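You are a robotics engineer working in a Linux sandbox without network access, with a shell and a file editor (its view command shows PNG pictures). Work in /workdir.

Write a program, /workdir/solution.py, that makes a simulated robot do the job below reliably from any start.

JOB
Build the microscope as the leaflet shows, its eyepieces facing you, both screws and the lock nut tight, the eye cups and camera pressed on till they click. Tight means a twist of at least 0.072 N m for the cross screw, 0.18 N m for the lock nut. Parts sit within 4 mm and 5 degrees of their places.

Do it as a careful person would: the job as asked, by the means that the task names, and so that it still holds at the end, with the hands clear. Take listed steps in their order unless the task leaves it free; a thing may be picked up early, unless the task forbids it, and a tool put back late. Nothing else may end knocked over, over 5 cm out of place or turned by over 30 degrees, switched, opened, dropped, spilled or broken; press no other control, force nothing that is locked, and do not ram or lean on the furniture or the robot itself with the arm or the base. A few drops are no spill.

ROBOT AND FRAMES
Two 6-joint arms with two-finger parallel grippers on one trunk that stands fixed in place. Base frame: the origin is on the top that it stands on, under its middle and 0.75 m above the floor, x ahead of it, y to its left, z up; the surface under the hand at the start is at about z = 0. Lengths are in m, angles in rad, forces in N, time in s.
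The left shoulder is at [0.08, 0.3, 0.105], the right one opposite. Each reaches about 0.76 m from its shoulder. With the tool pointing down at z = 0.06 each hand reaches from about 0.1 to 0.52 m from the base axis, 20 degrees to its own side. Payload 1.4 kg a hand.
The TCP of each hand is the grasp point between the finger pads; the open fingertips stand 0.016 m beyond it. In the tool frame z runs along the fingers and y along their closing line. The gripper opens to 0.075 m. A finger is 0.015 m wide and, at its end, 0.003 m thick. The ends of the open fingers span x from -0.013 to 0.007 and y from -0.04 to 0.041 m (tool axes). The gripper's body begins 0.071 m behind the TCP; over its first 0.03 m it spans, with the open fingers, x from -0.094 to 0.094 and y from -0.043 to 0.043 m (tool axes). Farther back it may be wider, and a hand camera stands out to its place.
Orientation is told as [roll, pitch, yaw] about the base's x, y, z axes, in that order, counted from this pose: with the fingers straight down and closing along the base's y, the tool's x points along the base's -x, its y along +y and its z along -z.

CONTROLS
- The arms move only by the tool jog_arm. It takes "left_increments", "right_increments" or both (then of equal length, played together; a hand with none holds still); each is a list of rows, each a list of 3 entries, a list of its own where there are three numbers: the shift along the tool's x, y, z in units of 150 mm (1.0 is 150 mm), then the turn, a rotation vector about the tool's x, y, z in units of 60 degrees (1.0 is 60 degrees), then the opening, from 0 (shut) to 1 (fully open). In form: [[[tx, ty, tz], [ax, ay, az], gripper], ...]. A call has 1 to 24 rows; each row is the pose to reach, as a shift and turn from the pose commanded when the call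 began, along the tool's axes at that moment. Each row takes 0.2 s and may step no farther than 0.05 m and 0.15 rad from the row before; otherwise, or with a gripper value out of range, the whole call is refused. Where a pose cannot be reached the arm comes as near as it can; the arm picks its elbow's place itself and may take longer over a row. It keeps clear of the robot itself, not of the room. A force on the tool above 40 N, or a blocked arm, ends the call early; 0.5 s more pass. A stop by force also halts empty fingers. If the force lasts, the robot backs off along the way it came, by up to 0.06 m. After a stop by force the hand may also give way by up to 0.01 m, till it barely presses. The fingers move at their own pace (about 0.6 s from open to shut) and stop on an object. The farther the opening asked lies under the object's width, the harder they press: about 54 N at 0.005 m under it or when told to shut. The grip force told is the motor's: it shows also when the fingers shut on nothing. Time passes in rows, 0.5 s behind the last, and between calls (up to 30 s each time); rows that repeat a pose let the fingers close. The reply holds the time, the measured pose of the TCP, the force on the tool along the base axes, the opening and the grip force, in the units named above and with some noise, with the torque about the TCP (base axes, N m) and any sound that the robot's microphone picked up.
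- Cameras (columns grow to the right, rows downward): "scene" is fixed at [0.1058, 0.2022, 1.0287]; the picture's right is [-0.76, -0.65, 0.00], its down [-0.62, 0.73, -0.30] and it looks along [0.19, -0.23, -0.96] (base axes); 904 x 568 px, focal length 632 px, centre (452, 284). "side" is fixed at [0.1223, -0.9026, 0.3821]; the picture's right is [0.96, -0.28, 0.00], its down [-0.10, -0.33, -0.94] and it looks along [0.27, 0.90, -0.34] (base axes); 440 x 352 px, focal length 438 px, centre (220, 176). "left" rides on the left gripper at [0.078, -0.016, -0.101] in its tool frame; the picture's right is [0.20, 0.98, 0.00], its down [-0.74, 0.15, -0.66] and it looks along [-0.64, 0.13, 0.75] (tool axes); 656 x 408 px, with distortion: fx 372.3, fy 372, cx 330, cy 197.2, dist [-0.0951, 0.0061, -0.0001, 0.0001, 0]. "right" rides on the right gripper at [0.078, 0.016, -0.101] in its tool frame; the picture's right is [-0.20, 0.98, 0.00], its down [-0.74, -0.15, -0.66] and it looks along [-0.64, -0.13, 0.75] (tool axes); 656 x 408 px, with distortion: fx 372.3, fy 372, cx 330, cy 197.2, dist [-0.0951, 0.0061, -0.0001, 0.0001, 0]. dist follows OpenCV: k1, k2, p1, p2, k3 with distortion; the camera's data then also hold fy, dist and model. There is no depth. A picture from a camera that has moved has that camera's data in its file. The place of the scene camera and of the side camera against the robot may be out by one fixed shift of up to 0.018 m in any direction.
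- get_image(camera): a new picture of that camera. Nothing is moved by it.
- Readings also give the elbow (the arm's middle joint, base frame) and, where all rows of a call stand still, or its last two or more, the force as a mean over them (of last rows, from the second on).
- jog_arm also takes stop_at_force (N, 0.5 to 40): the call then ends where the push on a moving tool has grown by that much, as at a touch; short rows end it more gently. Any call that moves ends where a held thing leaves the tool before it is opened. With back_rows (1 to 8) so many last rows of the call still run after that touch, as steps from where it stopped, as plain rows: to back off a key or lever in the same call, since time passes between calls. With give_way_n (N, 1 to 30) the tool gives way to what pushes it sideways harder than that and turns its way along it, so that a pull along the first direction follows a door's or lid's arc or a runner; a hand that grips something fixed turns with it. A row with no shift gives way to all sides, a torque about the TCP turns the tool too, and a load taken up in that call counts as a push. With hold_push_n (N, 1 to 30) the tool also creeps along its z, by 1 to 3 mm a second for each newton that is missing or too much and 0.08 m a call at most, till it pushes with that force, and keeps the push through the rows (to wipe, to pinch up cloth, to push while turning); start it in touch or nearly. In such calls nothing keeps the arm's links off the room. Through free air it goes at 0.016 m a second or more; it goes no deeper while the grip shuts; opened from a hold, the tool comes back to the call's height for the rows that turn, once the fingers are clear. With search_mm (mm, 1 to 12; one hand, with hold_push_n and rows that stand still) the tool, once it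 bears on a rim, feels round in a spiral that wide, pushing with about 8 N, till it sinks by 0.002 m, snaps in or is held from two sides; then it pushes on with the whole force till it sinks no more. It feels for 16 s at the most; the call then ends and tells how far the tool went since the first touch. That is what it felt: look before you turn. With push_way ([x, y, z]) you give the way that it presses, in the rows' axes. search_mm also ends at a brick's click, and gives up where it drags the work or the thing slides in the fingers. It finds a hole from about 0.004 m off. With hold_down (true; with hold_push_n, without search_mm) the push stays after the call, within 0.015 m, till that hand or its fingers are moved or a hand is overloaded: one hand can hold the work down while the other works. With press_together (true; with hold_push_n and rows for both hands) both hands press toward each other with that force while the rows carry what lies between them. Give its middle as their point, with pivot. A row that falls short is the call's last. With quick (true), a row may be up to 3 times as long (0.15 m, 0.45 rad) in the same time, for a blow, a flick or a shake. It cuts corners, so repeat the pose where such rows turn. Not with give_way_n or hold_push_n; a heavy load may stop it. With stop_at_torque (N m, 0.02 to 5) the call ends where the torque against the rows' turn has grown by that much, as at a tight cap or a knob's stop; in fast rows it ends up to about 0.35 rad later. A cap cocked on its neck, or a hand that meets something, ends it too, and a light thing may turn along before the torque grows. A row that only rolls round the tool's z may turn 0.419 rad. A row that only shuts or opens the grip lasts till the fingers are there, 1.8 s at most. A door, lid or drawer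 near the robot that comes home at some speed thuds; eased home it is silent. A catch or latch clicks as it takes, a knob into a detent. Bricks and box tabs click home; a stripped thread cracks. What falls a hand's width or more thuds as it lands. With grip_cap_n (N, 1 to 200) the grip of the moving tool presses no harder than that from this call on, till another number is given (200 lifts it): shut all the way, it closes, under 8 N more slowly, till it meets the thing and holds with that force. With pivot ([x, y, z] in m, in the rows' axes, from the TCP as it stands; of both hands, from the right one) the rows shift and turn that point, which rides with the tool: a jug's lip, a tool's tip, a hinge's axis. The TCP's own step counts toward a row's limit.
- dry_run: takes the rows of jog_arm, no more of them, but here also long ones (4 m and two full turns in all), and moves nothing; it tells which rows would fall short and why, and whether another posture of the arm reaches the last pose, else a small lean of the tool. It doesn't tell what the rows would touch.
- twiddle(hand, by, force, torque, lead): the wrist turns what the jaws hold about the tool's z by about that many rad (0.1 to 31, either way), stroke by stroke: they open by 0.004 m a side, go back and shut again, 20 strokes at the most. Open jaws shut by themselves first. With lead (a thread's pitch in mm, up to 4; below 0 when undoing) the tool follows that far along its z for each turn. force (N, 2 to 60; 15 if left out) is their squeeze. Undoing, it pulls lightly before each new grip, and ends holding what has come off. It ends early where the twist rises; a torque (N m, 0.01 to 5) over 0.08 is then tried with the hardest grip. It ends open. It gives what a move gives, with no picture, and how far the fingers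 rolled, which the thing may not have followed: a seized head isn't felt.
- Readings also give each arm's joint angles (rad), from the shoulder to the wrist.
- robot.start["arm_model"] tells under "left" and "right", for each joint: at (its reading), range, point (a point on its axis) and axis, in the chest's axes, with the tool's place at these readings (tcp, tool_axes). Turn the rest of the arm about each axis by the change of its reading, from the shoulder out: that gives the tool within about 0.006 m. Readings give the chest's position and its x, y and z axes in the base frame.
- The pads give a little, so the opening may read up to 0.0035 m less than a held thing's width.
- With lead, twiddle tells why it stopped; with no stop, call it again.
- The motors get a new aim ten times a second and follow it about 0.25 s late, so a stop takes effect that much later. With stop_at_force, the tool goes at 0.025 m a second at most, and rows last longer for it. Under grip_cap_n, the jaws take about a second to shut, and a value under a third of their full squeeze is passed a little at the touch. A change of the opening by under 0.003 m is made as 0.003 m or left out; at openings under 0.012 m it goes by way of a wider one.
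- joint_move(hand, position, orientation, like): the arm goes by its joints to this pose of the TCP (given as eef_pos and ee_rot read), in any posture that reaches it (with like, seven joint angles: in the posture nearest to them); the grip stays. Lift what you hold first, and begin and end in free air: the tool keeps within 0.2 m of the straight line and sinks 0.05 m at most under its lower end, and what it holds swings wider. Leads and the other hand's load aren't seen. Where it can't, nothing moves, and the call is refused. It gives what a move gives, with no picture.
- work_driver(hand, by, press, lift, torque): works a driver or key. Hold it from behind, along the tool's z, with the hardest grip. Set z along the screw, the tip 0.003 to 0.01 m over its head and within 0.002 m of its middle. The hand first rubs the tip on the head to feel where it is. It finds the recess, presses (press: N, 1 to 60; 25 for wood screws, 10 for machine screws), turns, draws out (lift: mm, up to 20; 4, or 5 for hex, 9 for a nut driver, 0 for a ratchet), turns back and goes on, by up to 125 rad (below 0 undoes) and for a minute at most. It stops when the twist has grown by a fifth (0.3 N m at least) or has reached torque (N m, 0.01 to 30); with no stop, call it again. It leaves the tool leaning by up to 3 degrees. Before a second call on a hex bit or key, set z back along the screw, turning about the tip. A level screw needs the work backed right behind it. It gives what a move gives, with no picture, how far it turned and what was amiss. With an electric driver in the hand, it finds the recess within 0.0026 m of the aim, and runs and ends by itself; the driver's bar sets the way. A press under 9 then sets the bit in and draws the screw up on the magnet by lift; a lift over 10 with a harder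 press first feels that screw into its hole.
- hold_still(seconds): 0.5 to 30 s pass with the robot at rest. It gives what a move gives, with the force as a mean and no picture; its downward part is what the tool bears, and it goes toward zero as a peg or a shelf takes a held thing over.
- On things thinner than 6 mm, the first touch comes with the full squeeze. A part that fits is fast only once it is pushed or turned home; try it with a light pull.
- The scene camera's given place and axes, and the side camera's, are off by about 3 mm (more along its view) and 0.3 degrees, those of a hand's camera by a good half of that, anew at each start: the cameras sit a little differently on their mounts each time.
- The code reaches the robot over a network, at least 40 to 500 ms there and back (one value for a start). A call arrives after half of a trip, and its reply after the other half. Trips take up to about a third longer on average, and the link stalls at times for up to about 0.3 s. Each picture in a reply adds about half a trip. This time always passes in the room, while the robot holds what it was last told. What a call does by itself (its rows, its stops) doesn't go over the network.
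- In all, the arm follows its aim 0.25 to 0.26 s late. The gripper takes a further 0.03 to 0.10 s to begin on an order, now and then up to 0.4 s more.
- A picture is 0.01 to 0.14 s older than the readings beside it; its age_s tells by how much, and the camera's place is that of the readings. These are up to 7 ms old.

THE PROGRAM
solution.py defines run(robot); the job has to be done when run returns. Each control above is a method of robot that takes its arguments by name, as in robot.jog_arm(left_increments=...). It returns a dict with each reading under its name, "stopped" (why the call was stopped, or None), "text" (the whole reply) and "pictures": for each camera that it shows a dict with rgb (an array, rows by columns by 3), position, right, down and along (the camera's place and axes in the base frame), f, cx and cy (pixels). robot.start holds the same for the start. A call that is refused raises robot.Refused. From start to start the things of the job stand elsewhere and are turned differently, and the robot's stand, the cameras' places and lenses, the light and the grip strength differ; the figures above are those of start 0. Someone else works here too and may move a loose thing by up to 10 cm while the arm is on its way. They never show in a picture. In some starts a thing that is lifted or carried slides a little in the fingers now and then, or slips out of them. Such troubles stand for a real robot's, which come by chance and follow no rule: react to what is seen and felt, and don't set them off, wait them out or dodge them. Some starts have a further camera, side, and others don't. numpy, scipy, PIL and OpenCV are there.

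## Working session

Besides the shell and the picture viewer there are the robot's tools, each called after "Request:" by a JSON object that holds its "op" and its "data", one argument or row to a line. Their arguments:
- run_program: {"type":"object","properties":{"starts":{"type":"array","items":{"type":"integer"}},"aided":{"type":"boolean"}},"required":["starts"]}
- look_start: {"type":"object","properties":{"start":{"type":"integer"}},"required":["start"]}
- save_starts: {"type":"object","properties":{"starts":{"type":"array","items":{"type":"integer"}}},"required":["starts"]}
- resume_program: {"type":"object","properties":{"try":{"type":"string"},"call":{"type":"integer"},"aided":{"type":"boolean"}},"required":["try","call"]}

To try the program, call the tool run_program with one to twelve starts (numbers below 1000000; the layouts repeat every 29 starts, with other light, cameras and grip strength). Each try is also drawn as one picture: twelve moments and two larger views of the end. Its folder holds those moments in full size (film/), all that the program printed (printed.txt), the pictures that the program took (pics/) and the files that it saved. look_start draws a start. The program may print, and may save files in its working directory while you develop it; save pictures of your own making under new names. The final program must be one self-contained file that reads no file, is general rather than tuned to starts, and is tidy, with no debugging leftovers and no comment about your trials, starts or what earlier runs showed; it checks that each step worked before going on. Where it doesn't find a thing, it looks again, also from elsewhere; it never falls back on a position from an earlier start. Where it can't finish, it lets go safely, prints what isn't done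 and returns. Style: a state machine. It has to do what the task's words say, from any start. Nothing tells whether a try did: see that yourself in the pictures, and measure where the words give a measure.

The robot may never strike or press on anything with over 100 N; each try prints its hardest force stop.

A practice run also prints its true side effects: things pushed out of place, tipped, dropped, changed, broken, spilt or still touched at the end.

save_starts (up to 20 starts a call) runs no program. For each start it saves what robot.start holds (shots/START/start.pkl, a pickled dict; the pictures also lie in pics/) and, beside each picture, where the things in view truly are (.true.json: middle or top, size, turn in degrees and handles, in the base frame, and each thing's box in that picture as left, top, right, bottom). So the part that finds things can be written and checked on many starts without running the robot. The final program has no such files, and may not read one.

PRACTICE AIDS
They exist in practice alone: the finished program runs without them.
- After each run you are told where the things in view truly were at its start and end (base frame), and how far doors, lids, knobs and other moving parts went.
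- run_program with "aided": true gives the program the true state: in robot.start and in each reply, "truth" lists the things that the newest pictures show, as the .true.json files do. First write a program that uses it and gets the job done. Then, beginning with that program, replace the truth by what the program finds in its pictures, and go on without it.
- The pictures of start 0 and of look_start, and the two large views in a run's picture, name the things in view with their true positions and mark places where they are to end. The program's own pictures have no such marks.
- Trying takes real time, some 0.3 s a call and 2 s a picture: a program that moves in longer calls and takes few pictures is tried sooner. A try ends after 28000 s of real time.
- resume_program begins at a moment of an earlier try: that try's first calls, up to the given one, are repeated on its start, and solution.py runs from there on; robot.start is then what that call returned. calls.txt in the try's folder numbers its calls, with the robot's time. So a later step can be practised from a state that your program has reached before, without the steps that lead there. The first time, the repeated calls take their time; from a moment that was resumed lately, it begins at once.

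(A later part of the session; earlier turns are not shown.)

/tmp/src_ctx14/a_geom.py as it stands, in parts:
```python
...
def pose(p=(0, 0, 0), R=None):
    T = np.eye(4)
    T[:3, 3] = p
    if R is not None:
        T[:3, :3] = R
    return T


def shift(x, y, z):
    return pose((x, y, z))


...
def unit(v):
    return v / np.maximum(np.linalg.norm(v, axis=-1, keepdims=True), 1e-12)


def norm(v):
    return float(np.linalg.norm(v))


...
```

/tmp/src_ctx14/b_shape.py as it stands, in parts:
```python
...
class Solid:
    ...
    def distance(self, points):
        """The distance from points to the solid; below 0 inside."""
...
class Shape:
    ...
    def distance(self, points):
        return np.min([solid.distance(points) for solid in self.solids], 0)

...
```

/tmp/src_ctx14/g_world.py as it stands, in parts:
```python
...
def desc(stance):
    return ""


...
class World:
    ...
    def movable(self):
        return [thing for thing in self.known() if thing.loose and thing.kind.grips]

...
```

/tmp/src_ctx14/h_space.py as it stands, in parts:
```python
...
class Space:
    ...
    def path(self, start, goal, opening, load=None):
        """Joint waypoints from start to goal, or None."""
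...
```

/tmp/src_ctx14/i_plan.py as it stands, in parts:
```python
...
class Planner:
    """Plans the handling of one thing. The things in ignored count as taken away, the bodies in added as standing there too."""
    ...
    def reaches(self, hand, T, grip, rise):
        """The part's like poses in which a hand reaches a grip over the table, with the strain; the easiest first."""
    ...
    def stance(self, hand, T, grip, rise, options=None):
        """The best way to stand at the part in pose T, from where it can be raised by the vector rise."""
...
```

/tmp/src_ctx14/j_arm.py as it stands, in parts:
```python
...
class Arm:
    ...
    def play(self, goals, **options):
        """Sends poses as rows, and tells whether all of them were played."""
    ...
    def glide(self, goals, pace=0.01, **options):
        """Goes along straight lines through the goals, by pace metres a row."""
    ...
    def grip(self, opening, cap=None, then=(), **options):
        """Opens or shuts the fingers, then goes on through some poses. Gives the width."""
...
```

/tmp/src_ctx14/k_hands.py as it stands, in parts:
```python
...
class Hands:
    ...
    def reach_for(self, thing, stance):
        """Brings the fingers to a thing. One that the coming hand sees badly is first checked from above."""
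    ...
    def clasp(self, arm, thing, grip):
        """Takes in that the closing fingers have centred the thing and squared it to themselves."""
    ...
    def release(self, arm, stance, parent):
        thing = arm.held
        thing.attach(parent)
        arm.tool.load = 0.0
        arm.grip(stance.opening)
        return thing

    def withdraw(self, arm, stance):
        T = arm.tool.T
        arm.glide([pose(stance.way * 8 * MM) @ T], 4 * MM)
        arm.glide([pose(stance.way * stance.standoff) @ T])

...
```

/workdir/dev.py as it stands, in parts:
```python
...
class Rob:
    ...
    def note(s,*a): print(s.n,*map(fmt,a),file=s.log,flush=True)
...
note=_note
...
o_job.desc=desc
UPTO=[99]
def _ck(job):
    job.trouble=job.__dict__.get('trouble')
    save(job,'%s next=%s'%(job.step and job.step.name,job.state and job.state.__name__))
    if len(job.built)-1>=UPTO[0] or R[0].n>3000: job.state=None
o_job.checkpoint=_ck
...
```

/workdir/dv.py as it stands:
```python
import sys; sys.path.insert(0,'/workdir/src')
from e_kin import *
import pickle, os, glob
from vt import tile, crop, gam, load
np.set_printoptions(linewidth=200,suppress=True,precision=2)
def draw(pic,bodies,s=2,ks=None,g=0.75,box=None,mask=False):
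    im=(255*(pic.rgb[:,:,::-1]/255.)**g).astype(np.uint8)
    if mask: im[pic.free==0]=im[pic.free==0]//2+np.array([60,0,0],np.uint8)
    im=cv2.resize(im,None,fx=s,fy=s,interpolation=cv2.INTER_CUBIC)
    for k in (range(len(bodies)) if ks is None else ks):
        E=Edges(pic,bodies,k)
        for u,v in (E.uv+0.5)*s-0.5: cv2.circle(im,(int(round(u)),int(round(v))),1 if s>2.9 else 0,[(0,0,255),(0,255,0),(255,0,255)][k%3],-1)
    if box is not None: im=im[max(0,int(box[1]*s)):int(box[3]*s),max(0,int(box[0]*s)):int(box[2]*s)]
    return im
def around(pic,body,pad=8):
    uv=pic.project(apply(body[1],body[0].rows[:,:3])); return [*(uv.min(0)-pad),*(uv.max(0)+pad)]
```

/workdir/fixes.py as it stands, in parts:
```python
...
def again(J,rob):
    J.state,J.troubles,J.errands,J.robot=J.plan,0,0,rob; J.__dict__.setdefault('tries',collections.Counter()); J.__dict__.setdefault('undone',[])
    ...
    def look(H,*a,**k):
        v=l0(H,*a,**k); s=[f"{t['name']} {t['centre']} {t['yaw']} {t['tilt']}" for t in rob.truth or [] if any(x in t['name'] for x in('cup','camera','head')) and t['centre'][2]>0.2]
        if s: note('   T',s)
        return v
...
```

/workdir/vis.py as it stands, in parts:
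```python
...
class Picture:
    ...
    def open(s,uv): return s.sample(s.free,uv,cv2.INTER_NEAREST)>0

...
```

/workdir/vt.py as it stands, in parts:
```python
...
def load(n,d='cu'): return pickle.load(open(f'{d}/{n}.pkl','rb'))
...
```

```bash
cd /workdir && cat rs.sh fixes.py | head -50; grep -m2 "checkpoint" runs/068_start27/log.txt; grep -n "def truth_pose" -A16 t6.py; python3 -c "
import json;d=json.load(open('shots/1/000_scene.true.json')) if __import__('os').path.exists('shots/1/000_scene.true.json') else None
print(d)" | cut -c1-600; ls shots/1 shots/1/pics
```

```text
#!/bin/sh
# rs.sh TRY CALL UPTO [fixname]: write a solution.py that resumes the job (TRY - = fresh)
if [ "$1" = - ]; then R=None; else R="('$1',$2)"; fi
printf "import sys; sys.path.insert(0,'/workdir')\nfrom fixes import *\ndef run(robot): go(robot,$R,$3,${4:-None})\n" > /workdir/solution.py
from dev import *
def old(x,rob):
    H,built,st=x; J=Job.__new__(Job); J.hands,J.world,J.built,J.troubles,J.errands=H,H.world,built,0,0
    built['column'].reset(H.world.base,STEPS[3].seat.copy(),loosely(COLUMN.shape,.1*MM,.05))
    J.errand=Errand.__new__(Errand); J.errand.thing=st; J.state=J.turn
    st.reset(H.world.base,STEPS[4].seat@mm(0,0,5),loosely(SCREW.shape,.2*MM,.05))
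    return J
def again(J,rob):
    J.state,J.troubles,J.errands,J.robot=J.plan,0,0,rob; J.__dict__.setdefault('tries',collections.Counter()); J.__dict__.setdefault('undone',[])
def head1(J,rob):
    again(J,rob); w=J.world
    h=next(t for t in w.things if t.kind is HEAD); h.local=h.local@mm(0,-6.5,0)
    J.built['zoom barrel'].local=STEPS[11].seat.copy()
def truthlog(rob):
    l0=Hands.look
    def look(H,*a,**k):
        v=l0(H,*a,**k); s=[f"{t['name']} {t['centre']} {t['yaw']} {t['tilt']}" for t in rob.truth or [] if any(x in t['name'] for x in('cup','camera','head')) and t['centre'][2]>0.2]
        if s: note('   T',s)
        return v
    Hands.look=look
def head2(J,rob):
    head1(J,rob); truthlog(rob)
def cam1(J,rob):
    again(J,rob); truthlog(rob); J.tries.clear(); J.state=J.press
28 == checkpoint stage disc next=plan t=85 cpu=14
28 == checkpoint stage disc next=fetch t=85 cpu=14
6:def truth_pose(t,kind):
7-    sh=kind.shape; R=rz(t['yaw']*DEG)
8-    if kind is SCREW: return shift(*t['centre'][:2],0)@R@rz(math.pi)@mm(-9,0,0)@SCREW.rests[0]
9-    return shift(*t['centre'][:2],0)@R@shift(-sh.centre[0],-sh.centre[1],0)
10-def things_of(x): return x if isinstance(x,list) else x['things']
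11-LEAF=Shape([Solid(WHITE,(0,320),box=(30,440),frame=mm(15,0,0)@ry(30*DEG))],30)
12-def world(s):
13-    st=pickle.load(open(f'shots/{s}/start.pkl','rb')); w=World(st)
14-    for t in things_of(json.load(open(f'shots/{s}/pics/000_scene.true.json'))):
15-        k=KN.get(t['name'])
16-        if k: next(x for x in w.things if x.kind is k and not x.known).put(truth_pose(t,k),1e-3,1)
17-    b=w.base.T; w.things[-1].put(shift(max(.525,b[0,3]+.125),b[1,3]-.02,0),5e-3,1)
18-    return w
19-def desc(s): 
20-    T=s.T@s.grip.T; return f"{s.hand[0]} c{s.cost:.1f} l{s.grip.lean} w{s.grip.width*1e3:.0f} h{math.degrees(math.atan2(T[1,2],T[0,2])):.0f}{'^' if T[2,0]>0.05 else ''} z{s.grip.T[2,3]*1e3:.0f}"+(f" b{s.blind*1e3:.1f}" if hasattr(s,'blind') else '')
21-if __name__=='__main__':
22-  for s in map(int,sys.argv[1:]):
None
shots/1:
pics
start.pkl

shots/1/pics:
000_left.json
000_left.png
000_left.true.json
000_right.json
000_right.png
000_right.true.json
000_scene.json
000_scene.png
000_scene.true.json
000_side.json
000_side.png
000_side.true.json
```

```bash
cd /workdir && cat >> fixes.py <<'E'
def cupx(J,rob):
    again(J,rob); H,w=J.hands,J.world
    def st():
        cups=[t for t in w.movable() if t.kind is CUP]
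        for k in range(16):
            cup=cups[k//8%2]; P=Planner(w,cup); gs=[g for g in P.grips if g.lean==10]
            opts=[s for g in gs for o in P.reaches('right',cup.T,g,UP*HOVER)[:12] for s in [P.stance('right',cup.T,g,UP*HOVER,[o])] if s]
            s=opts[w.rng.integers(len(opts))]
            try: arm=H.reach_for(cup,s)
            except Trouble as e: note('X',e); continue
            r=lambda: '%.1f/%.1f'%(arm.tool.width*1e3,arm.reply['right_grip_force'])
            a=[r()]; m=k%4
            if m==0: arm.grip(31.3*MM,200)
            if m==1: arm.grip(0.0,4)
            if m==2: arm.grip(0.0,8)
            if m==3: arm.grip(29*MM,200)
            a.append(r()); arm.play([arm.aim]*3); a.append(r())
            T=arm.tool.T; H.clasp(arm,cup,s.grip); arm.holding=0
            arm.glide([pose(UP*HOVER)@T],5*MM); a.append(r())
            v=H.look('right'); tr=[t['centre'] for t in rob.truth if 'cup' in t['name'] and norm(np.array(t['centre'][:2])-cup.T[:2,3])<.03]
            note('CUP',m,desc(s),'%.0f'%(s.opening*1e3),*a,v.quality.get(cup),tr)
            arm.glide([T],4*MM); H.release(arm,s,None); arm.grip(s.opening,200); cup.put(shift(*cup.T[:2,3],0),1.5*MM,.1); H.withdraw(arm,s)
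        for m in (31.3,29,25):
            arm.grip(FULL); arm.grip(m*MM); a=[r()]; arm.play([arm.aim]*3); note('EMPTY',m,a,r())
    J.state=st
E
./rs.sh 068_start27 28 99 cupx; sed -i 's/R\[0\].n>3000/R[0].n>CAP[0]/; s/^UPTO=\[99\]/UPTO=[99]; CAP=[2300]/' dev.py; echo "Thing.misses=0
Thing.fallen=False" >> dev.py
```

```text
(no output)
```

Request:
{"op": "resume_program", "data": {
  "try": "068_start27",
  "call": 28,
  "aided": true
}}

```text
start 27: the program ran to its end; ended at 517 s after 280 calls; force stops 0; side effects: none; picture: runs/069_start27/film.png
truly, at the start (base frame, m): microscope base middle [0.378, -0.268, 0.015], turned -92.0 degrees; stage disc middle [0.174, 0.021, 0.004], turned 128.0 degrees; stage clip middle [0.279, -0.158, 0.009], turned 178.0 degrees; stage clip middle [0.11, -0.449, 0.009], turned -147.0 degrees; upright column middle [0.485, -0.122, 0.089], turned -101.0 degrees; long spacer middle [0.164, -0.184, 0.035], turned 43.0 degrees; ring lamp middle [0.388, -0.041, 0.01], turned -179.0 degrees; short spacer middle [0.654, -0.006, 0.01], turned 88.0 degrees; focus arm middle [0.278, -0.014, 0.025], turned -170.0 degrees; zoom barrel middle [0.468, -0.489, 0.051], turned 94.0 degrees; binocular head middle [0.57, -0.612, 0.031], turned 63.0 degrees; eyepiece middle [0.247, -0.479, 0.022], turned 112.0 degrees; eyepiece middle [0.344, -0.538, 0.022], turned 129.0 degrees; camera tube middle [0.304, -0.418, 0.021], turned -114.0 degrees; cross screw middle [0.241, -0.327, 0.004], turned -168.0 degrees; cross screw middle [0.28, -0.548, 0.004], turned 113.0 degrees
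truly, at the end (base frame, m): microscope base middle [0.378, -0.268, 0.015], turned -92.0 degrees; stage disc middle [0.174, 0.021, 0.004], turned 128.0 degrees; stage clip middle [0.279, -0.158, 0.009], turned 178.0 degrees; stage clip middle [0.11, -0.449, 0.009], turned -147.0 degrees; upright column middle [0.485, -0.122, 0.089], turned -101.0 degrees; long spacer middle [0.164, -0.184, 0.035], turned 43.0 degrees; ring lamp middle [0.388, -0.041, 0.01], turned -179.0 degrees; short spacer middle [0.654, -0.006, 0.01], turned 88.0 degrees; focus arm middle [0.278, -0.014, 0.025], turned -170.0 degrees; zoom barrel middle [0.468, -0.489, 0.051], turned 94.0 degrees; binocular head middle [0.57, -0.612, 0.031], turned 63.0 degrees; eyepiece middle [0.247, -0.479, 0.022], turned 112.0 degrees; eyepiece middle [0.344, -0.538, 0.022], turned 129.0 degrees; camera tube middle [0.304, -0.418, 0.021], turned -114.0 degrees; cross screw middle [0.241, -0.327, 0.004], turned -168.0 degrees; cross screw middle [0.28, -0.548, 0.004], turned 113.0 degrees
```

```bash
cd /workdir && grep -h "CUP\|EMPTY\|!\| X \|Error" runs/069_start27/log.txt | cut -c1-190
```

```text
37    ! stopped in row 1 (right hand): the held thing left the tool; the commanded pose is now the measured one
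40 CUP 0 r c0.7 l10 w34 h45 z19 50 49.9/0.1 31.4/1.7 31.4/2.0 31.4/2.2 0.5035 []
57 CUP 1 r c0.6 l10 w34 h-90 z19 50 50.2/0.1 28.5/5.5 28.5/4.5 28.5/4.5 0.5611 []
75 CUP 2 r c0.6 l10 w34 h-105 z19 50 50.6/0.0 27.8/7.0 27.8/6.7 27.8/6.3 0.4301 []
91 CUP 3 r c0.8 l10 w34 h-135^ z19 50 49.9/0.0 29.4/4.1 29.4/4.1 29.4/3.7 0.5182 []
108 CUP 0 r c0.6 l10 w34 h-75 z19 50 50.6/0.0 30.1/2.3 30.1/2.8 30.1/2.4 0.6133 []
124 CUP 1 r c0.8 l10 w34 h-135^ z19 50 50.2/0.1 28.8/7.5 28.5/5.2 28.5/5.0 0.63 []
145 CUP 2 r c0.6 l10 w34 h-90 z19 50 50.6/0.1 28.5/4.9 26.2/8.7 26.2/9.3 0.4971 []
157    ! stopped in row 1 (right hand): the held thing left the tool; the commanded pose is now the measured one
160 CUP 3 r c0.6 l10 w34 h-120 z19 50 50.2/0.1 28.8/3.0 28.8/3.5 28.8/3.3 0.5566 []
179 CUP 0 r c0.8 l10 w34 h-105^ z19 50 49.9/0.1 30.1/2.1 30.1/2.3 30.7/6.1 0.7886 []
196 CUP 1 r c0.8 l10 w34 h105^ z19 50 49.6/0.1 29.1/11.8 27.8/5.0 27.8/5.1 0.6326 []
211 CUP 2 r c0.7 l10 w34 h-105^ z19 50 49.9/0.1 28.5/12.5 27.2/5.1 27.2/6.1 0.6289 []
229 CUP 3 r c0.5 l10 w34 h180^ z19 50 49.9/0.1 29.4/2.9 29.4/3.3 29.4/2.1 0.6559 []
242    ! stopped in row 1 (right hand): the held thing left the tool; the commanded pose is now the measured one
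245 CUP 0 r c0.7 l10 w34 h-120^ z19 50 50.6/0.0 30.4/2.0 30.4/3.1 30.4/2.6 0.6488 []
263 CUP 1 r c0.9 l10 w34 h135^ z19 41 40.6/0.0 27.5/2.7 27.8/4.1 27.8/4.1 0.5065 []
278 CUP 2 r c0.7 l10 w34 h0 z19 50 49.9/0.1 27.2/10.1 26.9/7.3 26.9/7.0 0.4893 []
294 CUP 3 r c0.7 l10 w34 h-165^ z19 50 49.6/0.0 29.4/3.3 29.4/3.9 29.4/3.7 0.4845 []
302 EMPTY 31.3 ['31.0/0.0'] 31.0/0.1
305 EMPTY 29 ['28.8/0.0'] 28.8/0.1
308 EMPTY 25 ['25.3/0.1'] 25.3/0.0
```

```bash
cd /workdir && cat > t87.py <<'E'
from dev import *
from scipy.spatial import ConvexHull
rng=np.random.default_rng(0)
for k in (HEAD,FOCUS,LAMP,COLUMN,CAMERA,CLIP,BARREL,EYEPIECE,TUBE):
    sh=k.shape; P=rng.uniform(2*sh.centre-sh.high,sh.high,(60000,3)); com=P[sh.distance(P)<=0].mean(0)
    V=np.vstack([s.corners for s in sh.solids]); V=V[ConvexHull(V).vertices]
    res=[]
    for n in unit(rng.normal(size=(250,3))):
        h=lambda n:-((V-com)@n).min()
        st=.05
        while st>2e-4:
            c=unit(n+st*rng.normal(size=(40,3))); hs=-((V-com)@c.T).min(0)
            if hs.min()<h(n)-1e-9: n=c[hs.argmin()]
            else: st*=.6
        if not k.folds: n=np.array([-np.hypot(*n[:2]),0,n[2]])
        for r in res:
            if r[0]@n>.995: r[1]+=1; break
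        else: res.append([n,1])
    print(k.name,'com',(com*1e3).round(1))
    for n,c in sorted(res,key=lambda r:-r[1])[:8]: print('   up',n.round(3),'p %.2f'%(c/250),'z %.1f'%(-(V@n).min()*1e3),'tilt %.1f az %.1f'%(math.degrees(math.acos(n[2])),math.degrees(math.atan2(n[1],n[0]))))
E
python3 t87.py; sed -n 1,75p src/b_shape.py | grep -n "def \|class \|corners" 
```

```text
binocular head com [ 0.2 -3.  21.1]
   up [-0. -0.  1.] p 0.31 z 0.0 tilt 0.0 az -154.4
   up [ 0.   -0.24 -0.97] p 0.30 z 52.2 tilt 166.2 az -90.0
   up [0.   0.9  0.43] p 0.12 z 30.3 tilt 64.6 az 90.0
   up [-0. -1.  0.] p 0.08 z 32.8 tilt 90.0 az -90.0
   up [-0.    0.71 -0.71] p 0.05 z 67.5 tilt 135.0 az 90.0
   up [ 0.88 -0.48 -0.  ] p 0.04 z 40.4 tilt 90.0 az -28.4
   up [-0.92 -0.27  0.27] p 0.03 z 35.0 tilt 74.2 az -163.6
   up [ 0.92 -0.27  0.27] p 0.02 z 35.0 tilt 74.2 az -16.4
focus arm com [ -0.1 -30.   22.2]
   up [ 0.    0.1  -0.99] p 0.36 z 51.3 tilt 174.3 az 90.0
   up [-0. -0.  1.] p 0.28 z 0.0 tilt 0.0 az -136.9
   up [ 1. -0.  0.] p 0.09 z 33.0 tilt 90.0 az -0.0
   up [-1. -0. -0.] p 0.09 z 33.0 tilt 90.0 az -180.0
   up [ 0.94 -0.34  0.07] p 0.06 z 22.3 tilt 86.1 az -19.9
   up [-0. -1.  0.] p 0.06 z 16.0 tilt 90.0 az -90.0
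   up [-0.94 -0.34  0.07] p 0.04 z 22.3 tilt 86.1 az -160.1
   up [ 0.94 -0.28  0.19] p 0.01 z 21.5 tilt 79.1 az -16.7
ring lamp com [  0.1 -62.3   8.4]
   up [-0.  0.  1.] p 0.46 z 0.0 tilt 0.0 az 136.7
   up [-0.    0.03 -1.  ] p 0.37 z 20.5 tilt 178.1 az 90.2
   up [ 0.97 -0.26 -0.  ] p 0.08 z 21.5 tilt 90.0 az -14.9
   up [-0.97 -0.26 -0.  ] p 0.08 z 21.5 tilt 90.0 az -165.1
   up [ 0. -1.  0.] p 0.01 z 16.0 tilt 90.0 az -90.0
column com [-0.   0.  65.6]
   up [ 0.   -1.   -0.06] p 0.34 z 20.5 tilt 93.6 az -90.0
   up [ 0.    1.   -0.06] p 0.32 z 20.5 tilt 93.6 az 90.0
   up [-0.98  0.   -0.19] p 0.14 z 42.8 tilt 100.8 az 180.0
   up [ 0.98 -0.   -0.19] p 0.14 z 42.8 tilt 100.8 az -0.0
   up [-0. -0.  1.] p 0.04 z 0.0 tilt 0.0 az -177.1
   up [-0.94 -0.28 -0.2 ] p 0.00 z 46.7 tilt 101.3 az -163.1
   up [ 0.87  0.45 -0.2 ] p 0.00 z 47.2 tilt 101.2 az 27.4
   up [ 0.92  0.34 -0.2 ] p 0.00 z 47.0 tilt 101.3 az 20.1
camera com [-0.  -0.  24.4]
   up [-1. -0. -0.] p 0.19 z 20.3 tilt 90.0 az -180.0
   up [-0. -1. -0.] p 0.18 z 20.3 tilt 90.0 az -90.0
   up [1. 0. 0.] p 0.18 z 20.3 tilt 90.0 az 0.0
   up [-0.  1.  0.] p 0.18 z 20.3 tilt 90.0 az 90.0
   up [ 0. -0. -1.] p 0.17 z 44.6 tilt 180.0 az -37.5
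   up [-0.  0.  1.] p 0.10 z 0.0 tilt 0.0 az 117.6
stage clip com [ 1.7 -0.   8.4]
   up [-0.06 -1.   -0.  ] p 0.31 z 6.0 tilt 90.0 az -93.3
   up [-0.06  1.   -0.  ] p 0.24 z 6.0 tilt 90.0 az 93.3
   up [-0. -0. -1.] p 0.16 z 17.1 tilt 180.0 az -166.4
   up [ 0. -0.  1.] p 0.16 z 0.0 tilt 0.0 az -49.7
   up [0.98 0.2  0.  ] p 0.04 z 5.9 tilt 90.0 az 11.3
   up [ 0.98 -0.2   0.  ] p 0.03 z 5.9 tilt 90.0 az -11.2
   up [ 0.83 -0.56  0.  ] p 0.02 z 5.9 tilt 90.0 az -34.1
   up [0.82 0.57 0.  ] p 0.02 z 5.9 tilt 90.0 az 35.0
zoom barrel com [ 0.1 -0.  51.4]
   up [-1.    0.    0.01] p 0.94 z 28.6 tilt 89.3 az 180.0
   up [-0.  0.  1.] p 0.03 z 0.0 tilt 0.0 az 180.0
   up [-0.  0. -1.] p 0.03 z 101.9 tilt 180.0 az 180.0
eyepiece com [-0.1  0.  24.1]
   up [-1.    0.    0.03] p 0.85 z 13.2 tilt 88.4 az 180.0
   up [-0.  0.  1.] p 0.08 z 0.0 tilt 0.0 az 180.0
   up [-0.  0. -1.] p 0.07 z 44.5 tilt 180.0 az 180.0
camera tube com [ 0.   0.  18.9]
   up [-1.  0.  0.] p 0.87 z 15.0 tilt 90.0 az 180.0
   up [-0.  0.  1.] p 0.11 z 0.0 tilt 0.0 az 180.0
   up [-0.  0. -1.] p 0.02 z 41.0 tilt 180.0 az 180.0
13:class Solid:
16:    def __init__(self, colour, z, box=None, d=None, hole=None, bore=None, at=(0, 0), frame=None,
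29:        self.corners = apply(self.T, [(*p, z) for p in rim for z in (-self.height, self.height)])
31:    def count(self, key, value):
34:    def span(self, o, d, half):
48:    def hit(self, eye, rays):
71:    def distance(self, points):
```

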